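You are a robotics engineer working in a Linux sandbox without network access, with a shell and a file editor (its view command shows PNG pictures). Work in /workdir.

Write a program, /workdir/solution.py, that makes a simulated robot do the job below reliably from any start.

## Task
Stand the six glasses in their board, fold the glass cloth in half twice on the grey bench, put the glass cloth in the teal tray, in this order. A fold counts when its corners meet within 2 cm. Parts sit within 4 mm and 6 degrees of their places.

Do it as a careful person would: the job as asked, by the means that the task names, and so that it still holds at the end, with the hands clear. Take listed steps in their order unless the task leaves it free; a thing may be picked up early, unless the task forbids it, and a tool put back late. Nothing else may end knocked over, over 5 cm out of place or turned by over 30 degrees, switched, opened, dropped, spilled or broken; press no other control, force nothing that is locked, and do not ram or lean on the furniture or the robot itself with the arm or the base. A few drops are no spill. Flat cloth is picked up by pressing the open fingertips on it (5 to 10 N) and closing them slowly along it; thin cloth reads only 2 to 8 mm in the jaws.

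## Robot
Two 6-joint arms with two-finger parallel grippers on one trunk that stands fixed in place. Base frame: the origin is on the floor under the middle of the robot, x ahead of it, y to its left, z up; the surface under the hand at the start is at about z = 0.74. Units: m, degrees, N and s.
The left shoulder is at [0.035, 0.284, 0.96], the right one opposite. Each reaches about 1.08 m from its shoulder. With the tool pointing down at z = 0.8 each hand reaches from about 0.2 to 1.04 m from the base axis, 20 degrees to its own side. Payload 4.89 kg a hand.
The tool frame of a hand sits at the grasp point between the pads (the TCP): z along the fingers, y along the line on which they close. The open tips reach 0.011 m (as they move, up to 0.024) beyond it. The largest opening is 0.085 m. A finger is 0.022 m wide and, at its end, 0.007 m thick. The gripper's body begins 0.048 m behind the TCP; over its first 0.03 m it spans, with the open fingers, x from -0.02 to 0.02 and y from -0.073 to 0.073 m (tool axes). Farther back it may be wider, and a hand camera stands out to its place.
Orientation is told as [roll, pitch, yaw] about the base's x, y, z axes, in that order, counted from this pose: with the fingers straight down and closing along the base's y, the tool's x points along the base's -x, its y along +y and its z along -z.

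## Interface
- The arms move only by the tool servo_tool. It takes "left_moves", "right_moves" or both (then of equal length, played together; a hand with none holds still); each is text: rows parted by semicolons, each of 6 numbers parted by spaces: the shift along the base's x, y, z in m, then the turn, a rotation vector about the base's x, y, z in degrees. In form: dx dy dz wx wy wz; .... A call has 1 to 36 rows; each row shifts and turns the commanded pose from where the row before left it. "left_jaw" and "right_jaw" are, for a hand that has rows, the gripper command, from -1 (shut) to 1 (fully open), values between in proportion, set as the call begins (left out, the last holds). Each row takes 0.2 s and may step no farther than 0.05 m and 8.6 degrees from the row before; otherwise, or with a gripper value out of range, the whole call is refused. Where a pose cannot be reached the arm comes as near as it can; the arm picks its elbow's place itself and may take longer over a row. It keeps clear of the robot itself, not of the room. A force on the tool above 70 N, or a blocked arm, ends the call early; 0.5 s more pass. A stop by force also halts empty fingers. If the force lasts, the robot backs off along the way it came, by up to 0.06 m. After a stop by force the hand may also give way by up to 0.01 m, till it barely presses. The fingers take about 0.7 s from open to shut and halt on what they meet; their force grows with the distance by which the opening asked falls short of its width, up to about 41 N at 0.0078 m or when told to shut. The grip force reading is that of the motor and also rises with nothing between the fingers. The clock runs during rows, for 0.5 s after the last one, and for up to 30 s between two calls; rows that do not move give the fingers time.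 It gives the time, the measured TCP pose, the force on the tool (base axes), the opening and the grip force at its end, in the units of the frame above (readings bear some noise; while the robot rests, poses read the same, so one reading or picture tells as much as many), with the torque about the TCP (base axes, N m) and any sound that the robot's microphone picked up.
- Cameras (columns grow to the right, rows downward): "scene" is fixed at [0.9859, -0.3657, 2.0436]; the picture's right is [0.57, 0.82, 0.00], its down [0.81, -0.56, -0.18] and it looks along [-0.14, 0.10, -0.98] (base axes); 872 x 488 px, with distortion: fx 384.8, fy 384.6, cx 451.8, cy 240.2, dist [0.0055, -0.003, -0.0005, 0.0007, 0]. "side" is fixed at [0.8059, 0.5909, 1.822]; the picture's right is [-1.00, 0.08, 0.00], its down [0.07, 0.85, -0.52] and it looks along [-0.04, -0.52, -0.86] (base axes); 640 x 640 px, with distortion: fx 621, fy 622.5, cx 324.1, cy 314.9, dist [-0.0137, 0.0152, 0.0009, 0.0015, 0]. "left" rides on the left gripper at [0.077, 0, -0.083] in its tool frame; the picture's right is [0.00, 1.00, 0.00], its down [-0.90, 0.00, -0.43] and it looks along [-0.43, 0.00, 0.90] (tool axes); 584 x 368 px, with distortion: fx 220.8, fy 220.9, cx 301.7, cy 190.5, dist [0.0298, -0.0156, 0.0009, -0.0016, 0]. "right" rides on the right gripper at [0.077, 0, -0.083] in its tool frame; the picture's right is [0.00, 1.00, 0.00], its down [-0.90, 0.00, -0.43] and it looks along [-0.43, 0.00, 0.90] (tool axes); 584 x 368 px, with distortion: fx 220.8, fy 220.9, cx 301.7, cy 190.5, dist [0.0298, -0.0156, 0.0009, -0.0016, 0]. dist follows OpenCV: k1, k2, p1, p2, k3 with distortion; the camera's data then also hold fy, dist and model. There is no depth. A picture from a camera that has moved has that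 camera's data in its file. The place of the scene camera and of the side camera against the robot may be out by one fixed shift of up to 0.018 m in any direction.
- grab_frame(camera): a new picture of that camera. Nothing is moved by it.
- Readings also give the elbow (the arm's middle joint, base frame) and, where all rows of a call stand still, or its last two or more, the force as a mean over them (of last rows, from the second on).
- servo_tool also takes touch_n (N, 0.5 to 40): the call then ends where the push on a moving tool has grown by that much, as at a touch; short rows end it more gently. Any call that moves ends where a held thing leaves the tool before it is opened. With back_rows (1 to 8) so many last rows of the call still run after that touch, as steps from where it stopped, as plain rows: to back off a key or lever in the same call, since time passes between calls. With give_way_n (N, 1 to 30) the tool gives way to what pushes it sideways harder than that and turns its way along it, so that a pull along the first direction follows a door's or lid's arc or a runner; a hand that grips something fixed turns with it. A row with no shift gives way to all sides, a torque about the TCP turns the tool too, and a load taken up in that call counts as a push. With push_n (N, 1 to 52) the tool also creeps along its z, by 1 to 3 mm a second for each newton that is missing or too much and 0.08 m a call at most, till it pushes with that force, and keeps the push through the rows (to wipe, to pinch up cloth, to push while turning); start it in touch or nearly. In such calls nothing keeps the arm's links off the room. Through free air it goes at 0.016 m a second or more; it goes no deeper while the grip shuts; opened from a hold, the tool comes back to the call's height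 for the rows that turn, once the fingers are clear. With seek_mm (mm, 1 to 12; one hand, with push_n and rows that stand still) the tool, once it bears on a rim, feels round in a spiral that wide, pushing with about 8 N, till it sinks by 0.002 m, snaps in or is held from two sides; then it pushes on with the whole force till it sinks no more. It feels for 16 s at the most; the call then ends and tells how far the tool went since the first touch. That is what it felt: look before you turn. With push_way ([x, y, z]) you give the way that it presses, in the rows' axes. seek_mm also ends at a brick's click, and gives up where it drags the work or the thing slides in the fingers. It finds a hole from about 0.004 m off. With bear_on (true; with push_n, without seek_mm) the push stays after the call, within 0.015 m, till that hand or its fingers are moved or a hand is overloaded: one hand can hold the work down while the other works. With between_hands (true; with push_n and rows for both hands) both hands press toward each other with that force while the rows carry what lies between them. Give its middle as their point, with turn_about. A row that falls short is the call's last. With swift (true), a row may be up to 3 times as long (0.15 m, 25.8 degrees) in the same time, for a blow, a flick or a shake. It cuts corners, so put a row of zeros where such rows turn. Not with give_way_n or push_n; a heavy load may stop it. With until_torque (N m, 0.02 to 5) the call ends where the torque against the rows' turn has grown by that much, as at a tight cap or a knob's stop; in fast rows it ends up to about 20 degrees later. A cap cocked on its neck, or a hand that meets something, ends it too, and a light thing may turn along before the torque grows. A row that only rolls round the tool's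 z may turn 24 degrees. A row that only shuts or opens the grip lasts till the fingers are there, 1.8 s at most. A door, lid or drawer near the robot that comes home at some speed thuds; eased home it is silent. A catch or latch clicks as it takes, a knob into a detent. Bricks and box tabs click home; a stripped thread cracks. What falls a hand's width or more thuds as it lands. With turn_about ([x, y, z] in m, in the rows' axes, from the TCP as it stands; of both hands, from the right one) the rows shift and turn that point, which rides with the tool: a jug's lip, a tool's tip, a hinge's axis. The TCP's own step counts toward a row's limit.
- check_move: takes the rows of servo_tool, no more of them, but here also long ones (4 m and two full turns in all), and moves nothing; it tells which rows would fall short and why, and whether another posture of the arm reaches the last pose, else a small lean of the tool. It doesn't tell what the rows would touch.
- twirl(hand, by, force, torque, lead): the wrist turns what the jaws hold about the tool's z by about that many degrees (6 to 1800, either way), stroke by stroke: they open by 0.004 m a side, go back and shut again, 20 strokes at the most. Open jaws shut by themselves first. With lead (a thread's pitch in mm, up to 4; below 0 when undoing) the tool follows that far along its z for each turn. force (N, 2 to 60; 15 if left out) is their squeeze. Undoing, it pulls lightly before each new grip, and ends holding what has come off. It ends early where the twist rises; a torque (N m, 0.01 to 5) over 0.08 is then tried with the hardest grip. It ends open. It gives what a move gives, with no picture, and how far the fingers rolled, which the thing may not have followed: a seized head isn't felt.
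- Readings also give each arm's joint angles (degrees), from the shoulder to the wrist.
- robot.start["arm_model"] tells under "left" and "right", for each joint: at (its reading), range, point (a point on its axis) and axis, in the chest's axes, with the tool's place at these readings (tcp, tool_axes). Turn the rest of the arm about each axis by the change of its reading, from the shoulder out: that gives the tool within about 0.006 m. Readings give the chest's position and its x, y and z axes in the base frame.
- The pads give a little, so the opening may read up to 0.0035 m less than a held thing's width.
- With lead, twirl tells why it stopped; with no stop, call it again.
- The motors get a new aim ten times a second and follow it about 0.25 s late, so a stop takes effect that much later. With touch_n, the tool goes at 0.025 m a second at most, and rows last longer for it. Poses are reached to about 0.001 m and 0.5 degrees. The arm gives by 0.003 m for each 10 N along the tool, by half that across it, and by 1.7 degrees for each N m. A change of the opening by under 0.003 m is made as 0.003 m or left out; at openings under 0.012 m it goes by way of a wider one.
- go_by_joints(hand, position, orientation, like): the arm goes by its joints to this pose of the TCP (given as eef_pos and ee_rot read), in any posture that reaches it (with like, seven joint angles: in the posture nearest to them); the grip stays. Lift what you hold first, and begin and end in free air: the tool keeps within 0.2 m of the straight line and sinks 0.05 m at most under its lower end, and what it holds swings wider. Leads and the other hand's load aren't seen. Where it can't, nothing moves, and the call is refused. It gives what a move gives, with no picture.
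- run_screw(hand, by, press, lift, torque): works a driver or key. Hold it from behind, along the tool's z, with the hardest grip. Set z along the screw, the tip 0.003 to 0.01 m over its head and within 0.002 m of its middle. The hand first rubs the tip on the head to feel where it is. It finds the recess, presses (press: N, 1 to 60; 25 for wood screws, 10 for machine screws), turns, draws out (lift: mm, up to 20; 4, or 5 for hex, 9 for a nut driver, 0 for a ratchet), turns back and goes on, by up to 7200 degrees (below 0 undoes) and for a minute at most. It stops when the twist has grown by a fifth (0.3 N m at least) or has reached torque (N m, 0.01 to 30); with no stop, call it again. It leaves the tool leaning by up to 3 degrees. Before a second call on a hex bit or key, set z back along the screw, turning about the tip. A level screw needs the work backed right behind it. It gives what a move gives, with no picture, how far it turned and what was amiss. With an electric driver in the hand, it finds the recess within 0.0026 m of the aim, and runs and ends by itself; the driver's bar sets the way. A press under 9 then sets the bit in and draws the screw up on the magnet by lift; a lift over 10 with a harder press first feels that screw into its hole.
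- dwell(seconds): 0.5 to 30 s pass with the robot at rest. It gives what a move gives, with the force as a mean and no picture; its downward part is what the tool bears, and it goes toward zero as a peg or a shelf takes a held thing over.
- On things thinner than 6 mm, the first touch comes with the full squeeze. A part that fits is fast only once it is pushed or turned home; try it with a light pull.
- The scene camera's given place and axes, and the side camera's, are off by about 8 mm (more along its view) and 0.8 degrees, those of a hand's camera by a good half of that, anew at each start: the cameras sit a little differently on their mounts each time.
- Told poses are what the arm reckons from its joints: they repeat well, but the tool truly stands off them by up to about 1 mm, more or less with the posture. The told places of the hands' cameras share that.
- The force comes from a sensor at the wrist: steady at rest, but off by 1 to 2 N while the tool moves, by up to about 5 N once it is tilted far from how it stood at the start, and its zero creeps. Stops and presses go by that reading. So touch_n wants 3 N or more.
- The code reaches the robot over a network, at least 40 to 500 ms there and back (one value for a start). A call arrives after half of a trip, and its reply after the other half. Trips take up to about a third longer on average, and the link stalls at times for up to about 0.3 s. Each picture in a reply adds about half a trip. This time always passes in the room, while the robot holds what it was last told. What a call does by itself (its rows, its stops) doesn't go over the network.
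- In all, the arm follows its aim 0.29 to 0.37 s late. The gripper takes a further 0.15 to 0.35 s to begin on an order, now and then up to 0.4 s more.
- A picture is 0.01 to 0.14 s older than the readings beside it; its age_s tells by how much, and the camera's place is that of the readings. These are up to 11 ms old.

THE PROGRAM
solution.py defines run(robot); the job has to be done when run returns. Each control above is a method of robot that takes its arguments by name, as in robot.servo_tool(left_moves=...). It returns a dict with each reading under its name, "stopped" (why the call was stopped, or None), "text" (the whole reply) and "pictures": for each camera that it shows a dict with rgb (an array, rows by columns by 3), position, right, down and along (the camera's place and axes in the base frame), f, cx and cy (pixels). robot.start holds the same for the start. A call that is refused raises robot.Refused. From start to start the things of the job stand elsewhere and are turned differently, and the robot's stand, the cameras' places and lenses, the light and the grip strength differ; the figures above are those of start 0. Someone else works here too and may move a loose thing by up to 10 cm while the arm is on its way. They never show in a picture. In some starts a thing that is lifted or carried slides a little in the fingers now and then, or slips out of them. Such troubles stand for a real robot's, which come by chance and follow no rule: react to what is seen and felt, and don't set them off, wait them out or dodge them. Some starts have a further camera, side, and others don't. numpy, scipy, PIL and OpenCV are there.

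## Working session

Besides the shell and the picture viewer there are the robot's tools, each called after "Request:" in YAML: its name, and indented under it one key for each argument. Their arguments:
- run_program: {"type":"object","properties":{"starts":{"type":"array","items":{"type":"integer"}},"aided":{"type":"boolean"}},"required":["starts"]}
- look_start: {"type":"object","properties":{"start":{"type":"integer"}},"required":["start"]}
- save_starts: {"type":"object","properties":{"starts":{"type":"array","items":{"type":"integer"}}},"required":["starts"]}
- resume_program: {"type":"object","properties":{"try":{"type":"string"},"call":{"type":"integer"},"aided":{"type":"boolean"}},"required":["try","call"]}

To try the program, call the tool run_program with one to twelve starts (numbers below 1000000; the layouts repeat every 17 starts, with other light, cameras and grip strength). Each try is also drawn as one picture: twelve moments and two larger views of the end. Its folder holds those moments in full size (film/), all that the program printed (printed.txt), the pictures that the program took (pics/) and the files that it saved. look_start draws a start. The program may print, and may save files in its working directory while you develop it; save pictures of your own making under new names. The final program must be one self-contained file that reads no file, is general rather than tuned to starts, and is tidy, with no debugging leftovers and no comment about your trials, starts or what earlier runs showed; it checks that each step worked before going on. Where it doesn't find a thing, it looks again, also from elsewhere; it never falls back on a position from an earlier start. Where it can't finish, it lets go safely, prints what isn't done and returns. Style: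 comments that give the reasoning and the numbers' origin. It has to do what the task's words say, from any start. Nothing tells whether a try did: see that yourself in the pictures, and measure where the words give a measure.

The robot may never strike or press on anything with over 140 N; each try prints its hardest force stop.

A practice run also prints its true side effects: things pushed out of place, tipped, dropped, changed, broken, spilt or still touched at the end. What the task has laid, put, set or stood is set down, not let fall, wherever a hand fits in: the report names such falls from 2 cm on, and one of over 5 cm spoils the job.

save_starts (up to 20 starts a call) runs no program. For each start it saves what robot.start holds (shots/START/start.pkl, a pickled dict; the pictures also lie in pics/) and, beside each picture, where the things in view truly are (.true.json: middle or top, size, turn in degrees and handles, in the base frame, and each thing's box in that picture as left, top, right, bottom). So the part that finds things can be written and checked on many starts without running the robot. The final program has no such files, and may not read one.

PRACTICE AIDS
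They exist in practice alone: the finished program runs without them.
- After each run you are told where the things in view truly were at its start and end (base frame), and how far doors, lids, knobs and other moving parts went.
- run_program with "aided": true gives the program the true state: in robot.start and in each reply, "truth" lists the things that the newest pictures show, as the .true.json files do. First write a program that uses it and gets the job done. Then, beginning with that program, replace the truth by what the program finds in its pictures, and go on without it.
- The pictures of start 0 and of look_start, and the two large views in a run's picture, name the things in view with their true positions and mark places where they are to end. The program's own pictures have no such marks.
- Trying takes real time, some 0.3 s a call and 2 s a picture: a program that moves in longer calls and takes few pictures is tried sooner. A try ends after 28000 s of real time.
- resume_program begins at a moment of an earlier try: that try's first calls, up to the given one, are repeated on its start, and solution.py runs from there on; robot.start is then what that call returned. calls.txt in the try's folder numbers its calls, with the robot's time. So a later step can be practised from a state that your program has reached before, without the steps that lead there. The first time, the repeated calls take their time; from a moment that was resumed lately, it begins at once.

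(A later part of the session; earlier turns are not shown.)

```bash
cd /workdir; cat dev/cl.py dev/qg.py dev/aid.py dev/lib.py dev/mock.py dev/x.py dev/build.sh dev/mont.py dev/show.py
```

```text
def tip(w): return float(np.interp(w,[0,0.02,0.043,0.066,0.085],[0.0240,0.0236,0.0217,0.017,0.011]))
def corners(robot,cam='side',tag=''):
    robot.grab_frame(camera=cam); c=robot.T['glass cloth']; C=np.array(c['own_corners'])
    print(tag,'[%d] t=%.0f real=%.0f'%(robot.n,robot.t,time.time()-robot.t0),C.tolist(),'open',c['lies_open'],'top',c['top_z'],{k:v for k,v in c.items() if k not in('name','centre','corners','own_corners','lies_open','top_z','box')} or '',flush=True); return C
def near_yaw(y,ref=0,period=180): return ref+wrap(y-ref,period)
def arm_yaw(A,h,xy,direction):
    return near_yaw(bearing(direction),bearing(np.array(xy[:2])-A.linkage[h].base[:2])+8*SIDE[h],360)
def pinch_pose(A,h,xy,yaw,w,z=TOP):
    for pt in (0,-5,5,-10,10,-15,15,-20,20,-25,25,-30,30):
        p=pose(xy,z+0.005+0.011*abs(math.sin(math.radians(pt))),yaw,pt); p[:3]-=tip(w)*axes(p)[:,2]
        if A.linkage[h].reaches(p) and A.linkage[h].reaches(raised(p,0.05)): break
    return p
def pinch(A,spots,w=0.035,push=8,z=TOP):
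    """spots: hand->(xy,yaw)"""
    P={h:pinch_pose(A,h,s[0],s[1],w,z) for h,s in spots.items()}
    A.go({h:[A.linkage[h].eased(pose(A.aim[h],max(A.aim[h][2],0.84),A.aim[h][5])),raised(p,0.07),raised(p,0.02),raised(p,-0.002)] for h,p in P.items()},opening={h:w for h in P})
    for k in range(3):
        A.go({h:A.aim[h] for h in P},wait=4,push_n=push)
        if min(A.force(h)[2] for h in P)>0.7*push: break
    A.grip({h:0 for h in P},wait=1,push_n=push); print('  shut',[(h,'%.4f %.1f %.4f'%(A.measured(h)[2],A.force(h)[2],A.width(h))) for h in P],A.reading['t'])
def halve(robot,A,spots,depth,O,u,w=0.035,slide=0.03,push=8,z=TOP,z0=TOP,tag='',turn=0):
    pinch(A,spots,w,push,z0); corners(robot,list(spots)[0],tag+' pinched')
    mid=np.mean([s[0] for s in spots.values()],0); n=across(heading(bearing(u)-turn))
    offs={h:(s[0]-mid)@n for h,s in spots.items()}
    W=lay_way(A,offs,{h:s[1]+turn for h,s in spots.items()},O,u,depth,0.005,slide,z)
    A.go({h:raised(A.aim[h],depth+0.015) for h in spots},speed=0.15,ramp=3,wait=1); corners(robot,tag=tag+' up'); robot.grab_frame(camera='scene'); print([A.width(h) for h in spots])
    if z>TOP: A.go({h:raised(A.aim[h],0.04) for h in spots})
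    A.go({h:[raised(w[0],0.03*(z>TOP)),w[0]] for h,w in W.items()},speed=0.12,ramp=4,wait=2)
    A.go({h:w[1:] for h,w in W.items()},speed=0.1,ramp=2); corners(robot,tag=tag+' laid')
    let_go(A,list(spots),u,0.024); A.resync(); return corners(robot,tag=tag+' free')
class Room:
    def __init__(s,T):
        s.g=g=Grid([0.2,-0.9],[1.35,0.8],0.005)
        b=T['grey bench']; bench=g.fill(rectangle(b['top'],heading(b['yaw']),b['size'])); s.edge=b['top'][0]-0.34
        t=T['linen tray']; tray=g.fill(rectangle(t['top'],heading(t['yaw']+90),(0.30,0.23)))
        d=T['tasting board']; board=g.fill(rectangle(d['centre'],heading(d['yaw']),d['size']))
        sd=lambda f:(ndimage.distance_transform_edt(f)-ndimage.distance_transform_edt(~f))*g.cell
        s.bench,s.tray,s.board=sd(bench),sd(~tray),sd(~board)
        s.free=np.minimum(np.minimum(s.bench,s.tray),s.board-0.02); s.loose=np.minimum(np.minimum(s.bench,s.tray+0.12),s.board-0.02)
    def plan(s,bearings,flat,loose,hands,prefer=0):
        X=np.stack(np.meshgrid(np.arange(0.48,1.0,0.01),np.arange(-0.35,0.45,0.01)),-1).reshape(-1,2); best=[]
        for b in bearings:
            u=heading(b); F=np.array([u,across(u)])
            m1=s.g.read(s.free,X[:,None]+flat@F,-1).min(1); m2=s.g.read(s.loose,X[:,None]+loose@F,-1).min(1); m=np.minimum(m1,m2)
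            c=sum(np.maximum(0,np.linalg.norm(X+np.array(st)@F-[0.06,0.42*SIDE[h]],axis=1)-lim) for h,st,lim in hands)
            sc=np.minimum(m,0.03)+0.1*np.minimum(m,0.08)-c-0.0001*abs(wrap(b-prefer))-0.005*abs(X[:,1]); k=sc.argmax(); best.append((sc[k],X[k],u,m1[k],m2[k],c[k]))
        r=max(best,key=lambda b:b[0]); print('  plan',r[1],round(bearing(r[2])),'margins %.3f %.3f reach %.3f'%r[3:]); return r[1],r[2]
def patch(s0,s1,t0,t1): return box_points((s0,s1),(t0,t1),(0,0),0.03)[::2,:2]
def by_tip(A,h,xy,z,yaw):
    p=A.linkage[h].eased(pose(xy,z+0.024,yaw)); p[:3]=at(xy,z)-0.024*axes(p)[:,2]; return p
def lay_way(A,offs,yaws,O,u,L,h_end,slide,z=TOP):
    t=np.linspace(0,1,16)**2; x=t*(L-h_end+0.012); c=slide*(1.35*(1-np.exp(-x/0.022))-0.35*t-1); pts=list(zip(x-0.012+c,L+0.012-x))
    return {h:[by_tip(A,h,O+offs[h]*across(u)+d*u,z+hh,yaws[h]) for d,hh in pts] for h in offs}
def stretch(A,lim,f=1.5):
    u=unit(A.aim['left'][:3]-A.aim['right'][:3]); u6=np.r_[u,0,0,0]; A.go({h:A.aim[h] for h in HANDS},wait=3); f0=(A.force('right')-A.force('left'))@u/2; log=[]
    span=lambda:norm(sum(SIDE[h]*(A.aim[h][:3]+0.024*axes(A.aim[h])[:,2]) for h in HANDS)); d=span()
    while d<lim:
        A.go({'left':A.aim['left']+0.004*u6,'right':A.aim['right']-0.004*u6},wait=2,ramp=0)
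        t=(A.force('right')-A.force('left'))@u/2-f0; d=span(); log.append('%.3f:%.1f'%(d,t))
        if t>f: break
    print('  stretch',log); return d-max(t,0)*0.002
def handlook(robot,A,h,target,yaw,dist=0.25):
    A.go({h:A.linkage[h].eased(look_pose(target,dist,yaw))},opening={h:OPEN}); robot.grab_frame(camera=h)
def up_to(A,W,z,speed=0.2):
    A.go({h:[raised(A.aim[h],0.08),A.linkage[h].eased(pose((A.aim[h]+w[0])/2,z,(A.aim[h][5]+w[0][5])/2)),w[0]] for h,w in W.items()},speed=speed,ramp=5,wait=2)
def let_go(A,hands,u,w=0.03):
    A.grip({h:w for h in hands},wait=2)
    A.go({h:[A.aim[h]+np.r_[0.025*u,0.008,0,0,0],A.aim[h]+np.r_[0.04*u,0.09,0,0,0]] for h in hands},speed=0.12)
def to_flaps(robot,A,room):
    C=corners(robot,'scene','heap'); m=np.array(robot.T['glass cloth']['centre'])
    u=unit((m-C[3])[:2]); y=near_yaw(bearing(u))
    pinch(A,{'right':(C[3,:2]+0.02*u,y)})
    O,u=room.plan(range(-130,-60,10),patch(-0.03,0.12,-0.07,0.07),patch(-0.16,0.30,-0.08,0.08),[('left',(0,0),0.8),('right',(-0.12,0),0.88),('right',(0.45,0),0.85)],-90)
    W=lay_way(A,{'right':0},{'right':90},O,u,0.50,0.2,0.12); up_to(A,W,1.25); corners(robot,tag='hang')
    A.go({h:w[1:] for h,w in W.items()},speed=0.15,ramp=3); C=corners(robot,tag='tail')
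    u=unit(A.aim['right'][:2]-C[1,:2]); y=near_yaw(bearing(u),-50)
    handlook(robot,A,'left',C[1],y); pinch(A,{'left':(C[1,:2]+0.02*u,y)})
    O,u=room.plan(range(150,215,10),patch(-0.02,0.08,-0.12,0.12),np.vstack([patch(-0.06,0.1,-0.13,0.13),patch(0.2,0.28,-0.25,0.25)]),[(h,(s,-SIDE[h]*t),l) for h in HANDS for s,t,l in((-0.06,0.24,0.9),(0,-0.09,0.9))],180)
    n=-across(u); yw={'left':bearing(-n),'right':bearing(n)}
    W=lay_way(A,{h:-SIDE[h]*0.23 for h in HANDS},yw,O,u,0.24,0.02,0.04); up_to(A,W,1.03); corners(robot,tag='diag')
    A.go({h:w[1:] for h,w in W.items()},speed=0.13,ramp=3); C=corners(robot,tag='flaps'); return u
def to_flat(robot,A,room,u,keep,k,width,depth):
    free=OTHER[keep]
    let_go(A,[free],unit(A.aim[free][:2]-A.aim[keep][:2])); C=corners(robot,tag='freed'); assert C[:,2].min()>0.735
    y=near_yaw(bearing(u),0); handlook(robot,A,free,C[k],y); A.resync([free])
    b=unit(unit(C[1,:2]-C[k,:2])+unit(C[3,:2]-C[k,:2])); pinch(A,{free:(C[k,:2]+0.02*b,near_yaw(bearing(b),-45*SIDE[free]))})
    O,u=room.plan(range(135,230,5),patch(0,depth-0.02,-width/2,width/2),patch(-0.05,depth,-width/2,width/2),[(h,(-0.05,-SIDE[h]*width/2),0.92) for h in HANDS],180)
    n=-across(u); yw={'left':bearing(-n)+45,'right':bearing(n)-45}
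    W=lay_way(A,{h:-SIDE[h]*(width/2-0.035) for h in HANDS},yw,O,u,depth-0.015,0.005,0.05); up_to(A,W,TOP+depth)
    d=stretch(A,width+0.01); corners(robot,tag='edge')
    W=lay_way(A,{h:-SIDE[h]*(d/2-0.004) for h in HANDS},yw,O,u,depth-0.015,0.005,0.05)
    A.go({h:w[1:] for h,w in W.items()},speed=0.13,ramp=3); C=corners(robot,tag='laid')
    let_go(A,HANDS,u); A.go({h:pose((0.45,0.33*SIDE[h]),1.0,-40*SIDE[h]) for h in HANDS}); corners(robot,tag='flat')
    robot.grab_frame(camera='left'); robot.grab_frame(camera='right'); robot.grab_frame(camera='scene')
def brief(robot,tag,cam='side'):
    robot.grab_frame(camera=cam); c=robot.T['glass cloth']; C=np.array(c['own_corners']); D=np.round((C-C.mean(0))*1000).astype(int)
    print('%-10s [%d] x%s y%s z%s max %.0f top %.3f'%(tag,robot.n,D[:,0],D[:,1],D[:,2],1000*max(norm(C[i]-C[j]) for i in range(4) for j in range(i)),c['top_z']),C.mean(0).round(3),flush=True); return C
def rolled(p,u,a):
    t=p[:3]+0.024*axes(p)[:,2]; q=leaned(p,-u,a); q[:3]=t-0.024*axes(q)[:,2]; return q
def turn_over(robot,A,h,S,E,yaw,w=0.03,margin=0.007,roll=35):
    """S, E: points on the two end edges"""
    u=unit(E-S); g=S+(margin+w/2)*u; pinch(A,{h:(g,yaw)},w); brief(robot,'pinched',h)
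    e=E-(margin+w)*u; W=[]
    for t in np.linspace(0,1,13)[1:]:
        W.append(rolled(by_tip(A,h,g+(e-g)*(0.5-0.5*math.cos(math.pi*t)+t)/2,TOP+0.010*t+0.11*math.sin(math.pi*t),yaw),u,roll*t))
    A.go({h:W[:6]},speed=0.13,ramp=2); brief(robot,'mid'); A.go({h:W[6:]},speed=0.1,ramp=2); brief(robot,'over',h)
    p=A.aim[h].copy(); A.go({h:raised(p,0.006)},opening={h:0.022},wait=3); brief(robot,'open',h)
    A.go({h:[p+np.r_[0.05*u,0.004,0,0,0],p+np.r_[0.08*u,0.05,0,0,0]]},speed=0.08); A.resync([h]); return brief(robot,'swept')
def tip_pose(xy,z,yaw,pitch,w=0.0):
    p=pose(xy,z,yaw,pitch); p[:3]-=tip(w)*axes(p)[:,2]; return p
def pinch2(A,spots,w=0.035,push=8,z=TOP):
    """spots: hand->(xy,yaw,pitch)"""
    P={h:tip_pose(s[0],z+0.005+0.011*abs(math.sin(math.radians(s[2]))),s[1],s[2],w) for h,s in spots.items()}
    back=lambda p,d:p-np.r_[d*axes(p)[:,2],0,0,0]
    A.go({h:[back(p,0.15),back(p,0.03),raised(p,-0.002)] for h,p in P.items()},opening={h:w for h in P})
    print('  at',[(h,(A.measured(h)-P[h]).round(3).tolist()) for h in P])
    for k in range(3):
        A.go({h:A.aim[h] for h in P},wait=4,push_n=push,push_way=[0,0,-1])
        if min(A.force(h)[2] for h in P)>0.7*push: break
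    A.grip({h:0 for h in P},wait=1,push_n=push,push_way=[0,0,-1]); print('  shut',[(h,'%.4f %.1f %.4f'%(A.measured(h)[2],A.force(h)[2],A.width(h))) for h in P],A.reading['t'])
def lay_pts(L,h_end,slide):
    t=np.linspace(0,1,16)**2; x=t*(L-h_end+0.012); c=slide*(1.35*(1-np.exp(-x/0.022))-0.35*t-1); return list(zip(x-0.012+c,L+0.012-x))
def glide(L,h_end,s1=6,p1=0.016,s2=2,p2=0.035,clear=0.010,s3=0.85):
    """(d,z): d=0 where the hand is at first touch"""
    pen=np.array([-clear,p1,p2,L-h_end]); d=np.array([-clear*s1,p1*s1,p1*s1+(p2-p1)*s2,p1*s1+(p2-p1)*s2+(L-h_end-p2)*s3]); return list(zip(d,L-pen))
def lay_rolled(robot,A,h,O,u,y,a,L,tag,sp=0.12,release=True,**kw):
    W=[rolled(by_tip(A,h,O+d*u,TOP+z,y),u,a) for d,z in glide(L,0.005+0.009*a/45,**kw)]
    assert all(A.linkage[h].reaches(p) for p in W)
    A.go({h:W[0]},speed=0.12,ramp=3,wait=3); brief(robot,tag+' up')
    A.go({h:W[1:]},speed=sp,ramp=1); brief(robot,tag)
    if release:
        p=A.aim[h].copy(); z=axes(p)[:,2]; A.go({h:raised(p,0.004)},opening={h:0.016},wait=3)
        A.go({h:[p-np.r_[0.04*z,0,0,0],p-np.r_[0.09*z,0,0,0]]},speed=0.1); A.resync([h]); return brief(robot,'free')
def halve2(robot,A,S,L,O,u,tag,roll=0,**kw):
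    """S: hand->(xy,yaw,pitch)"""
    pinch2(A,S); corners(robot,'side',tag+' pinched')
    assert min(A.width(h) for h in HANDS)>0.001
    A.go({h:raised(A.aim[h],L+0.02) for h in HANDS},speed=0.15,ramp=3,wait=1)
    mid=np.mean([s[0] for s in S.values()],0); n=across(u); offs={h:np.sign((S[h][0]-mid)@n)*(norm(S[h][0]-mid)+0.001) for h in S}
    Y={h:near_yaw(bearing(n),S[h][1]) for h in S}
    W={h:[rolled(tip_pose(O+offs[h]*n+d*u,TOP+0.003+z,Y[h],S[h][2]),u,roll) for d,z in glide(L,0.005+0.009*roll/45,**kw)] for h in HANDS}
    print('reach',[[A.linkage[h].reaches(p) for p in W[h]] for h in HANDS])
    A.go({h:w[0] for h,w in W.items()},speed=0.12,ramp=4,wait=2); corners(robot,'side',tag+' ready')
    A.go({h:w[1:] for h,w in W.items()},speed=0.12,ramp=1)
    let_go(A,HANDS,u,0.024); A.resync(); return corners(robot,'side',tag+' free')
def to_tray(robot,A,spot,lead,inset=0.04,w=0.035,roll=0):
    """lead: direction from the packet's body to the pinched end; spot"""
    h='right'; t=robot.T['linen tray']; c=np.array(t['top'][:2]); u=heading(near_yaw(t['yaw']+90,0)); y=near_yaw(bearing(lead)+90,0)
    pinch(A,{h:(spot,y)},w,z=TOP+0.004); brief(robot,'pinched',h); L=0.222-inset-w/2
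    A.go({h:[A.aim[h]+np.r_[-0.06*lead,0.10,0,0,0],A.aim[h]+np.r_[-0.10*lead,L+0.06,0,0,0]]},speed=0.15,ramp=3,wait=1); C=brief(robot,'up')
    if np.ptp(C[:,2])>0.06: return
    y2=y+wrap(bearing(u)-bearing(lead)); side=(spot-robot.mid)@across(lead)
    pts=glide(L,0.008,s1=2.5,s2=1.3); O=c+(0.11-inset-w/2-pts[-1][0])*u+side*across(u)
    W=[rolled(by_tip(A,h,O+d*u,TOP+0.004+z+0.008*roll/45,y2),u,-roll*(k==3)) for k,(d,z) in enumerate(pts)]
    if roll: W.insert(3,rolled(by_tip(A,h,O+(pts[-1][0]-0.05)*u,TOP+0.07,y2),u,-roll))
    A.go({h:[raised(W[0],0.04),W[0]]},speed=0.15,ramp=4,wait=2); brief(robot,'ready')
    A.go({h:W[1:]},speed=0.1,ramp=1); brief(robot,'laid')
    A.go({h:[rolled(raised(A.aim[h],0.002),u,roll)]}); brief(robot,'upright')
    A.grip({h:w+0.01},wait=3); A.go({h:raised(A.aim[h],0.08)},speed=0.08); A.resync([h]); brief(robot,'free')
    A.go({h:look_pose(at(c,0.745),0.25,near_yaw(bearing(u),0),row=-0.2)},opening={h:OPEN}); robot.grab_frame(camera=h)

def quick_glasses(robot,A):
    """dev: aided, low carry; ignores failures"""
    L=A.linkage['left']; h='left'
    A.go({'right':pose((0.45,-0.45),1.05),'left':pose((0.45,0.45),1.05)}); robot.grab_frame(camera='scene')
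    G=[np.array(t['centre'][:2]) for t in robot.things('tasting glass')]
    bd=robot.T['tasting board']; c=np.array(bd['centre'][:2]); u=heading(bd['yaw'])
    H=[c+i*0.064*u+j*0.032*across(u) for i in(-1,0,1) for j in(-1,1)]
    H.sort(key=lambda p:-norm(p-L.base[:2])); placed=[]; fails=0
    while H and G and fails<4:
        hole=H[0]
        g=min(G,key=lambda p:norm(p-c)); G=[p for p in G if p is not g]
        best=None
        for lean in (0,-8,-15,15,20,25,30,35,40,45):
            ys=[(y,cl) for y,cl in glass_yaws(L,hole,0.748,lean,placed,0.053,0.03) if cl>0.004]
            ps=[(y,cl) for y,cl in glass_yaws(L,g,0.74,lean,[at(p,0.8) for p in G]+placed,0.066,0.06) if cl>0.004]
            if ys and ps:
                best=min(((abs(y-y2)+abs(y2-A.aim[h][5])*0.5-10000*min(cl,0.01)-10000*min(cl2,0.01),y,y2,cl,cl2) for y,cl in ys for y2,cl2 in ps)); break
        if best is None: print('NO PLAN',hole); hole=np.array([c[0]-0.1,c[1]+0.17+0.06*fails]); H[0]=hole; G.append(g); fails+=1; continue
        _,yp,yg,cl,cl2=best
        pg=glass_pose(g,0.74,yg,lean)
        A.go({h:[pose(A.aim[h],max(0.87,A.aim[h][2]),A.aim[h][5],A.aim[h][4]),raised(pg,0.075),raised(pg,0.05)]},opening={h:0.066},wait=1)
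        for k in range(4):
            robot.grab_frame(camera=h)
            tg=min(robot.things('tasting glass'),key=lambda t:norm(np.array(t['centre'][:2])-g))
            d=norm(np.array(tg['centre'][:2])-g)
            if d>0.002: print('MOVED',k,g,tg['centre'],robot.t)
            elif k: break
            g=np.array(tg['centre'][:2]); pg=glass_pose(g,0.74,yg,lean); A.go({h:raised(pg,0.035 if d<0.002 else 0.05)},wait=2)
        A.go({h:pg},speed=0.12)
        A.grip({h:0.036},wait=3)
        ph=glass_pose(hole,0.748,yp,lean)
        st=A.go({h:[raised(pg,0.03),raised(ph,0.022)]},speed=0.15) if A.width(h)>0.04 else 'missed'
        if st or A.width(h)<0.04:
            fails+=1; at_=A.measured(h); A.go({h:raised(A.aim[h],0.1)},opening={h:0.066},wait=3); robot.grab_frame(camera=h)
            tg=min(robot.things('tasting glass'),key=lambda t:norm(np.array(t['centre'][:2])-at_[:2])); print('LOST',st,'from',g,'to',hole,'at',at_[:3],tg)
            if tg['tilt']<3 and tg['centre'][2]<0.772: G.append(np.array(tg['centre'][:2]))
            continue
        robot.grab_frame(camera=h); tg=min(robot.things('tasting glass'),key=lambda t:norm(np.array(t['centre'][:2])-hole))
        e=np.array(tg['centre'])-at(hole,0.80)
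        if norm(e)>0.002 or tg['tilt']>1: print('INHAND',e,tg['tilt'])
        if norm(np.array(robot.T['tasting board']['centre'][:2])-c)>0.002: print('BOARD MOVED',c,robot.T['tasting board'])
        A.go({h:raised(ph,-0.004)},speed=0.03,ramp=0,touch_n=4)
        A.grip({h:0.053},wait=2)
        A.go({h:raised(A.aim[h],0.05)}); A.resync([h])
        placed.append(at(hole,0.806)); H.pop(0)
    A.go({h:[raised(A.aim[h],0.08),pose((0.45,0.45),1.05)]}); robot.grab_frame(camera='scene')
    print('GLASSES DONE call',robot.n,robot.t,time.time()-robot.t0,[(t['centre'][2],t['tilt']) for t in robot.things('tasting glass')])


import time, json
np.set_printoptions(precision=4,suppress=True,linewidth=200)
class Spy:
    """dev only: passes calls on, keeps the truth, logs"""
    def __init__(s,r):
        s.r=r; s.start=r.start; s.Refused=r.Refused; s.T={}; s.note(r.start); s.t0=time.time(); s.n=0; s.verbose=False; s.t=0
    def note(s,o):
        if o.get('truth'):
            s.last=o['truth']
            for t in o['truth']: s.T[t['name']]=t
    def __getattr__(s,n):
        f=getattr(s.r,n)
        def g(**k):
            o=f(**k); s.note(o); s.n+=1; s.t=o.get('t') or s.t
            if o.get('stopped') and 'as much as was asked' not in o['stopped']: print('   [%d t=%.1f]'%(s.n,s.t),'STOP',o['stopped'][:110])
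            snd=[l for l in o.get('text','').split('\n') if 'sound' in l or 'heard' in l or 'short' in l or 'could not' in l]
            if snd: print('   [%d]'%s.n,snd)
            return o
        return g
    def things(s,name): return [t for t in s.last if t['name']==name]
def look_pose(target,dist,yaw,pitch=0,row=-0.3,col=0.0):
    p=pose((0,0),0,yaw,pitch); R=axes(p)
    d=unit(np.array([-0.43,0,0.90])+row*np.array([-0.90,0,-0.43])+col*np.array([0,1.,0]))
    p[:3]=np.array(target)-R@(np.array([0.077,0,-0.083])+dist*d); return p
import glob,json,pickle,os,sys
_src=''.join(open(f).read() for f in sorted(glob.glob('/workdir/src/[0-8]*.py')))
exec(compile(_src,'ALLSRC','exec'))
np.set_printoptions(precision=4,suppress=True,linewidth=160)
def loadpic(f):
    p=json.load(open(f[:-4]+'.json')); p['rgb']=cv2.imread(f)[...,::-1].copy(); return p
def loadview(f,mount=None):
    return View(f[:-4].split('_')[-1],loadpic(f),np.zeros(6) if mount is None else mount)
def truth(s):
    T={}; G=[]
    for c in ('scene','side','left','right'):
        for t in json.load(open(f'/workdir/shots/{s%17}/pics/000_{c}.true.json'))['things']:
            if t['name']=='tasting glass':
                if t['centre'] not in G: G.append(t['centre'])
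            else: T[t['name']]=t
    T['glasses']=np.array(G); return T
def save(f,img): cv2.imwrite('/workdir/pics/'+f,np.clip(img,0,255).astype(np.uint8)[...,::-1] if img.ndim==3 else np.clip(img,0,255).astype(np.uint8))
def tile(ims,cols):
    ims=[np.dstack([i]*3) if i.ndim==2 else i for i in ims]
    H=max(i.shape[0] for i in ims); W=max(i.shape[1] for i in ims); rows=(len(ims)+cols-1)//cols
    M=np.zeros((rows*H,cols*W,3),np.float32)
    for k,i in enumerate(ims): M[k//cols*H:k//cols*H+i.shape[0],k%cols*W:k%cols*W+i.shape[1]]=i
    return M
"""dev: kinematic stand-in, to catch plain errors. usage: python3 dev/mock.py [start]"""
import sys,pickle,json,runpy,numpy as np
from scipy.spatial.transform import Rotation as R
sys.path.insert(0,'/workdir/dev')
s=int(sys.argv[1]) if len(sys.argv)>1 else 0
class Mock:
    class Refused(Exception): pass
    def __init__(m):
        m.start=pickle.load(open(f'/workdir/shots/{s}/start.pkl','rb')); T=[]
        for c in ('scene',): T+=json.load(open(f'/workdir/shots/{s}/pics/000_{c}.true.json'))['things']
        m.start['truth']=T; m.o=dict(m.start); m.o['stopped']=None; m.n=0
    def servo_tool(m,**k):
        o=dict(m.o); n=0
        for h in('left','right'):
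            if h+'_moves' in k:
                rows=np.array([[float(v) for v in r.split()] for r in k[h+'_moves'].split(';')]); assert len(rows)<=36; n=len(rows)
                assert np.linalg.norm(rows[:,:3],axis=1).max()<=0.0501*(3 if k.get('swift') else 1) and np.linalg.norm(rows[:,3:],axis=1).max()<=8.6*(3 if k.get('swift') else 1),rows
                r=R.from_euler('xyz',o[h+'_ee_rot'],degrees=True)
                for w in rows[:,3:]: r=R.from_rotvec(w,degrees=True)*r
                o[h+'_eef_pos']=list(np.array(o[h+'_eef_pos'])+rows[:,:3].sum(0)); o[h+'_ee_rot']=list(r.as_euler('xyz',degrees=True))
                if h+'_jaw' in k: o[h+'_grip_width']=max(0.002,(k[h+'_jaw']+1)/2*0.085)
        o['t']+=0.2*n+0.6; m.o=o; m.n+=1; assert m.n<3000; return o
    def dwell(m,seconds): m.o['t']+=seconds; return m.o
    def grab_frame(m,camera): return dict(pictures={camera:m.start['pictures'][camera]},truth=m.start['truth'],stopped=None,text='')
runpy.run_path('/workdir/solution.py')['run'](Mock())

def run(robot):
    robot=Spy(robot); A=Arms(robot); h='right'
    P=lambda x,z,a=0:{h:rolled(tip_pose((x,-0.08),TOP+0.002+z,90,0),heading(0),a)}
    A.go(P(0.44,0.25),speed=0.12,ramp=3)
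    for z0,z1,a in ((0.012,0.006,0),(0.06,0.006,0),(0.02,0.012,30)):
        A.go(P(0.45,z0,a),speed=0.15,ramp=3,wait=2); brief(robot,'down')
        A.go(P(0.735,z1,a),speed=0.12,ramp=2); brief(robot,str((z0,a)))
        if not a: A.go({h:[P(0.6,0.2)[h],P(0.45,0.24)[h]]},speed=0.2,ramp=2)
#!/bin/bash
# build.sh extra.py : solution.py = library parts + extra
cd /workdir; cat src/[0-8]*.py "$@" > solution.py; python3 -m py_compile solution.py
import sys,cv2,numpy as np,os
# mont.py out cols scale files...
out,cols,sc=sys.argv[1],int(sys.argv[2]),float(sys.argv[3]); fs=sys.argv[4:]
ims=[]
for f in fs:
    i=cv2.imread(f); i=cv2.resize(i,None,fx=sc,fy=sc,interpolation=cv2.INTER_AREA if sc<1 else cv2.INTER_CUBIC)
    cv2.putText(i,os.path.basename(f)[:-4],(4,14),0,0.5,(0,255,255),1); ims.append(i)
H=max(i.shape[0] for i in ims); W=max(i.shape[1] for i in ims)
rows=(len(ims)+cols-1)//cols
M=np.zeros((rows*H,cols*W,3),np.uint8)
for k,i in enumerate(ims): M[k//cols*H:k//cols*H+i.shape[0],k%cols*W:k%cols*W+i.shape[1]]=i
cv2.imwrite(out,M)
"""dev: show.py run first cols [size]: montage of a run's pictures from number first on (side cropped)"""
import glob,cv2,numpy as np,sys,os
run=glob.glob('/workdir/runs/'+sys.argv[1]+'*')[0]; sel=sys.argv[2]; cols=int(sys.argv[3]); S=int(sys.argv[4]) if len(sys.argv)>4 else 400
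f=sorted(glob.glob(run+'/pics/*.png'),key=lambda x:int(os.path.basename(x).split('_')[0])); n=lambda x:int(os.path.basename(x).split('_')[0])
f=[x for x in f if (n(x)>=int(sel[:-1]) if sel.endswith('-') else str(n(x)) in sel.split(','))]
ims=[]
for x in f:
    i=cv2.imread(x)
    i=i[110:510,190:590] if 'side' in x else i[:,108:476] if 'scene' not in x else i[20:370,330:680]
    i=cv2.resize(i,(S,S),interpolation=cv2.INTER_CUBIC); cv2.putText(i,os.path.basename(x)[:-4],(3,14),0,0.5,(0,255,255)); ims.append(i)
ims+=[ims[0]*0]*(-len(ims)%cols)
cv2.imwrite('/workdir/pics/m.png',np.vstack([np.hstack(ims[k:k+cols]) for k in range(0,len(ims),cols)])); print([os.path.basename(x) for x in f])
```

View /workdir/start0/pics/000_scene.png

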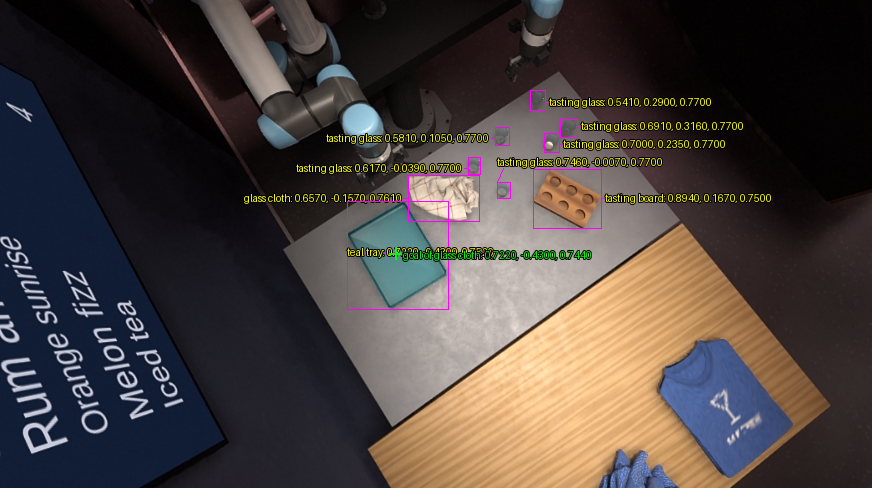

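```bash
cd /workdir; cat shots/0/pics/000_scene.true.json | head -c 3000; echo; cat shots/0/pics/000_left.json; ls shots/0/pics shots | head -60; ls runs/004_start0 runs/004_start0/pics runs/007_start2/pics
```

```text
{"time_s": 0.0, "things": [{"name": "tasting board", "centre": [0.894, 0.167, 0.75], "size": [0.196, 0.132, 0.02], "yaw": -154.0, "tilt": 0, "foot_top_z": [0.74, 0.76], "box": [533, 169, 601, 228]}, {"name": "tasting glass", "centre": [0.617, -0.039, 0.77], "size": [0.046, 0.045, 0.06], "yaw": -131.0, "tilt": 0, "foot_top_z": [0.74, 0.8], "box": [468, 157, 480, 174]}, {"name": "tasting glass", "centre": [0.7, 0.235, 0.77], "size": [0.046, 0.045, 0.06], "yaw": 172.0, "tilt": 0, "foot_top_z": [0.74, 0.8], "box": [544, 133, 559, 152]}, {"name": "tasting glass", "centre": [0.541, 0.29, 0.77], "size": [0.046, 0.045, 0.06], "yaw": -137.0, "tilt": 0, "foot_top_z": [0.74, 0.8], "box": [530, 90, 545, 110]}, {"name": "tasting glass", "centre": [0.581, 0.105, 0.77], "size": [0.046, 0.045, 0.06], "yaw": -35.0, "tilt": 0, "foot_top_z": [0.74, 0.8], "box": [495, 127, 509, 145]}, {"name": "tasting glass", "centre": [0.691, 0.316, 0.77], "size": [0.046, 0.045, 0.06], "yaw": -8.0, "tilt": 0, "foot_top_z": [0.74, 0.8], "box": [560, 119, 577, 137]}, {"name": "tasting glass", "centre": [0.746, -0.007, 0.77], "size": [0.046, 0.045, 0.06], "yaw": -59.0, "tilt": 0, "foot_top_z": [0.74, 0.8], "box": [497, 182, 510, 198]}, {"name": "glass cloth", "centre": [0.657, -0.157, 0.761], "corners": [[0.507, -0.246, 0.744], [0.601, -0.283, 0.751], [0.756, -0.163, 0.756], [0.655, -0.058, 0.755]], "top_z": 0.8, "own_corners": [[0.655, -0.058, 0.755], [0.741, -0.105, 0.742], [0.697, -0.145, 0.794], [0.507, -0.246, 0.744]], "lies_open": 0.26, "box": [408, 175, 479, 221]}, {"name": "grey bench",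 "top": [0.83, -0.15, 0.74], "size": [1.18, 0.68], "yaw": -90.0}, {"name": "linen tray", "top": [0.722, -0.43, 0.744], "size": [0.224, 0.294], "yaw": -93.0}, {"name": "teal tray", "centre": [0.722, -0.43, 0.752], "size": [0.23, 0.3, 0.025], "yaw": -93.0, "tilt": 0, "foot_top_z": [0.74, 0.765], "box": [347, 201, 448, 309]}]}
{"position": [0.4468, 0.1995, 1.0958], "right": [-0.0023, 1.0, -0.0008], "down": [0.9023, 0.0023, 0.4312], "along": [0.4312, 0.0002, -0.9023], "f": 220.8, "cx": 301.7, "cy": 190.5, "fy": 220.9, "dist": [0.0298, -0.0156, 0.0009, -0.0016, 0], "model": "radial", "age_s": 0.104}shots:
0
1
10
1000
1001
1002
1003
11
12
13
14
15
16
17
18
19
2
25
3
32
4
42
5
50001
50002
50003
6
7
777777
777778
777779
8
9

shots/0/pics:
000_left.json
000_left.png
000_left.true.json
000_right.json
000_right.png
000_right.true.json
000_scene.json
000_scene.png
000_scene.true.json
000_side.json
000_side.png
000_side.true.json
runs/004_start0:
calls.txt
film
film.png
pics
printed.txt
solution.py

runs/004_start0/pics:
000_left.json
000_left.png
000_right.json
000_right.png
000_scene.json
000_scene.png
000_side.json
000_side.png
002_scene.json
002_scene.png
004_left.json
004_left.png
007_left.json
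007_left.png
009_left.json
009_left.png
013_right.json
013_right.png
016_right.json
016_right.png
020_left.json
020_left.png
022_left.json
022_left.png
029_left.json
029_left.png
034_left.json
034_left.png
036_left.json
036_left.png
041_left.json
041_left.png
046_left.json
046_left.png
049_left.json
049_left.png
054_left.json
054_left.png
059_left.json
059_left.png
061_left.json
061_left.png
066_left.json
066_left.png
071_left.json
071_left.png
074_left.json
074_left.png
079_left.json
079_left.png
083_left.json
083_left.png
086_left.json
086_left.png
091_left.json
091_left.png
096_left.json
096_left.png
098_scene.json
098_scene.png

runs/007_start2/pics:
000_left.json
000_left.png
000_right.json
000_right.png
000_scene.json
000_scene.png
000_side.json
000_side.png
002_scene.json
002_scene.png
004_left.json
004_left.png
006_left.json
006_left.png
012_left.json
012_left.png
018_left.json
018_left.png
020_left.json
020_left.png
025_left.json
025_left.png
032_left.json
032_left.png
034_left.json
034_left.png
039_left.json
039_left.png
045_left.json
045_left.png
047_left.json
047_left.png
052_left.json
052_left.png
058_left.json
058_left.png
060_left.json
060_left.png
065_left.json
065_left.png
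072_left.json
072_left.png
074_left.json
074_left.png
079_left.json
079_left.png
086_scene.json
086_scene.png
```

```bash
cd /workdir; python3 dev/mont.py pics/m.png 3 0.62 shots/{1,4,5,8,10,13,14,16,1001,50002,777777,777779}/pics/000_scene.png; python3 - <<'E'
import json,glob
for s in [0,1,2,3,4,5,8,17,1000,1001,50002,777777,777779]:
    for c in ('scene','left','right'):
        j=json.load(open(f'/workdir/shots/{s}/pics/000_{c}.json'))
        import cv2
        print(s,c,cv2.imread(f'/workdir/shots/{s}/pics/000_{c}.png').shape[:2],j['position'],j['along'],j['f'],j['cx'],j['cy'],j['dist'])
E
```

```text
0 scene (488, 872) [0.9859, -0.3657, 2.0436] [-0.1446, 0.0995, -0.9845] 384.8 451.8 240.2 [0.0055, -0.003, -0.0005, 0.0007, 0]
0 left (368, 584) [0.4468, 0.1995, 1.0958] [0.4312, 0.0002, -0.9023] 220.8 301.7 190.5 [0.0298, -0.0156, 0.0009, -0.0016, 0]
0 right (368, 584) [0.4985, -0.3214, 1.1389] [0.4307, -0.0002, -0.9025] 220.8 301.7 190.5 [0.0298, -0.0156, 0.0009, -0.0016, 0]
1 scene (488, 872) [0.848, -0.4282, 2.0448] [-0.1312, 0.1739, -0.976] 348.1 451.8 240.2 [0.0055, -0.003, -0.0005, 0.0007, 0]
1 left (368, 584) [0.5431, 0.2933, 1.0641] [0.4319, 0.0018, -0.902] 220.8 301.7 190.5 [0.0298, -0.0156, 0.0009, -0.0016, 0]
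1 right (368, 584) [0.5433, -0.3647, 1.1738] [0.4319, -0.0006, -0.902] 220.8 301.7 190.5 [0.0298, -0.0156, 0.0009, -0.0016, 0]
2 scene (488, 872) [0.4782, -0.1841, 2.0389] [0.1799, 0.13, -0.9751] 564.1 451.8 240.2 [0.0055, -0.003, -0.0005, 0.0007, 0]
2 left (368, 584) [0.5945, 0.3902, 1.1402] [0.4295, 0.0001, -0.903] 220.8 301.7 190.5 [0.0298, -0.0156, 0.0009, -0.0016, 0]
2 right (368, 584) [0.5674, -0.0638, 1.0637] [0.4298, -0.0005, -0.903] 220.8 301.7 190.5 [0.0298, -0.0156, 0.0009, -0.0016, 0]
3 scene (488, 872) [0.9638, 0.0245, 2.0736] [-0.1138, -0.0886, -0.9895] 580.7 451.8 240.2 [0.0055, -0.003, -0.0005, 0.0007, 0]
3 left (368, 584) [0.4291, 0.2415, 1.1403] [0.4326, 0.0014, -0.9016] 220.8 301.7 190.5 [0.0298, -0.0156, 0.0009, -0.0016, 0]
3 right (368, 584) [0.5721, -0.1372, 1.0813] [0.4292, 0.0004, -0.9032] 220.8 301.7 190.5 [0.0298, -0.0156, 0.0009, -0.0016, 0]
4 scene (488, 872) [0.8821, -0.2059, 2.0745] [-0.1284, 0.0403, -0.9909] 401.3 451.8 240.2 [0.0055, -0.003, -0.0005, 0.0007, 0]
4 left (368, 584) [0.6271, 0.3752, 1.1174] [0.4306, -0.0006, -0.9026] 220.8 301.7 190.5 [0.0298, -0.0156, 0.0009, -0.0016, 0]
4 right (368, 584) [0.4541, -0.181, 1.1529] [0.4298, -0.0005, -0.9029] 220.8 301.7 190.5 [0.0298, -0.0156, 0.0009, -0.0016, 0]
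5 scene (488, 872) [1.1761, 0.0072, 2.0042] [-0.3636, -0.137, -0.9214] 670.8 451.8 240.2 [0.0055, -0.003, -0.0005, 0.0007, 0]
5 left (368, 584) [0.5458, 0.3751, 1.0854] [0.4304, -0.0008, -0.9026] 220.8 301.7 190.5 [0.0298, -0.0156, 0.0009, -0.0016, 0]
5 right (368, 584) [0.5422, -0.2137, 1.1394] [0.4295, -0.0007, -0.9031] 220.8 301.7 190.5 [0.0298, -0.0156, 0.0009, -0.0016, 0]
8 scene (488, 872) [1.0347, -0.0872, 2.0726] [-0.1468, 0.0186, -0.989] 509.8 451.8 240.2 [0.0055, -0.003, -0.0005, 0.0007, 0]
8 left (368, 584) [0.5321, 0.258, 1.1575] [0.4294, 0.0002, -0.9031] 220.8 301.7 190.5 [0.0298, -0.0156, 0.0009, -0.0016, 0]
8 right (368, 584) [0.5247, -0.1589, 1.0943] [0.4303, -0.0013, -0.9027] 220.8 301.7 190.5 [0.0298, -0.0156, 0.0009, -0.0016, 0]
17 scene (488, 872) [0.9536, -0.5381, 2.0029] [-0.163, 0.1885, -0.9685] 384.0 451.8 240.2 [0.0055, -0.003, -0.0005, 0.0007, 0]
17 left (368, 584) [0.5535, 0.2938, 1.1169] [0.4321, -0.0003, -0.9019] 220.8 301.7 190.5 [0.0298, -0.0156, 0.0009, -0.0016, 0]
17 right (368, 584) [0.5352, -0.3327, 1.1085] [0.4321, -0.0015, -0.9018] 220.8 301.7 190.5 [0.0298, -0.0156, 0.0009, -0.0016, 0]
1000 scene (488, 872) [0.9231, -0.0115, 2.0752] [-0.1906, -0.0875, -0.9778] 670.8 451.8 240.2 [0.0055, -0.003, -0.0005, 0.0007, 0]
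1000 left (368, 584) [0.4164, 0.2671, 1.1555] [0.4302, 0.0013, -0.9028] 220.8 301.7 190.5 [0.0298, -0.0156, 0.0009, -0.0016, 0]
1000 right (368, 584) [0.448, -0.1955, 1.1102] [0.4295, 0.0015, -0.903] 220.8 301.7 190.5 [0.0298, -0.0156, 0.0009, -0.0016, 0]
1001 scene (488, 872) [1.0604, -0.2931, 2.0153] [-0.1694, 0.1938, -0.9663] 358.7 451.8 240.2 [0.0055, -0.003, -0.0005, 0.0007, 0]
1001 left (368, 584) [0.5117, 0.472, 1.1667] [0.4303, -0.0003, -0.9027] 220.8 301.7 190.5 [0.0298, -0.0156, 0.0009, -0.0016, 0]
1001 right (368, 584) [0.4773, -0.0838, 1.163] [0.4307, -0.0004, -0.9026] 220.8 301.7 190.5 [0.0298, -0.0156, 0.0009, -0.0016, 0]
50002 scene (488, 872) [0.6256, -0.1788, 2.0853] [0.0972, 0.0489, -0.9941] 660.4 451.8 240.2 [0.0055, -0.003, -0.0005, 0.0007, 0]
50002 left (368, 584) [0.5286, 0.2967, 1.1013] [0.4309, -0.0008, -0.9024] 220.8 301.7 190.5 [0.0298, -0.0156, 0.0009, -0.0016, 0]
50002 right (368, 584) [0.4571, -0.1731, 1.0915] [0.4306, -0.0008, -0.9026] 220.8 301.7 190.5 [0.0298, -0.0156, 0.0009, -0.0016, 0]
777777 scene (488, 872) [0.8348, 0.226, 2.0177] [-0.0976, -0.2951, -0.9505] 503.7 451.8 240.2 [0.0055, -0.003, -0.0005, 0.0007, 0]
777777 left (368, 584) [0.4695, 0.1228, 1.1657] [0.4302, -0.0017, -0.9027] 220.8 301.7 190.5 [0.0298, -0.0156, 0.0009, -0.0016, 0]
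777777 right (368, 584) [0.4995, -0.3827, 1.0654] [0.4298, -0.0005, -0.9029] 220.8 301.7 190.5 [0.0298, -0.0156, 0.0009, -0.0016, 0]
777779 scene (488, 872) [0.5024, -0.1682, 2.0713] [0.1171, 0.0242, -0.9928] 637.1 451.8 240.2 [0.0055, -0.003, -0.0005, 0.0007, 0]
777779 left (368, 584) [0.4995, 0.2691, 1.1662] [0.4307, -0.0002, -0.9025] 220.8 301.7 190.5 [0.0298, -0.0156, 0.0009, -0.0016, 0]
777779 right (368, 584) [0.581, -0.3342, 1.139] [0.4309, -0.0007, -0.9024] 220.8 301.7 190.5 [0.0298, -0.0156, 0.0009, -0.0016, 0]
```

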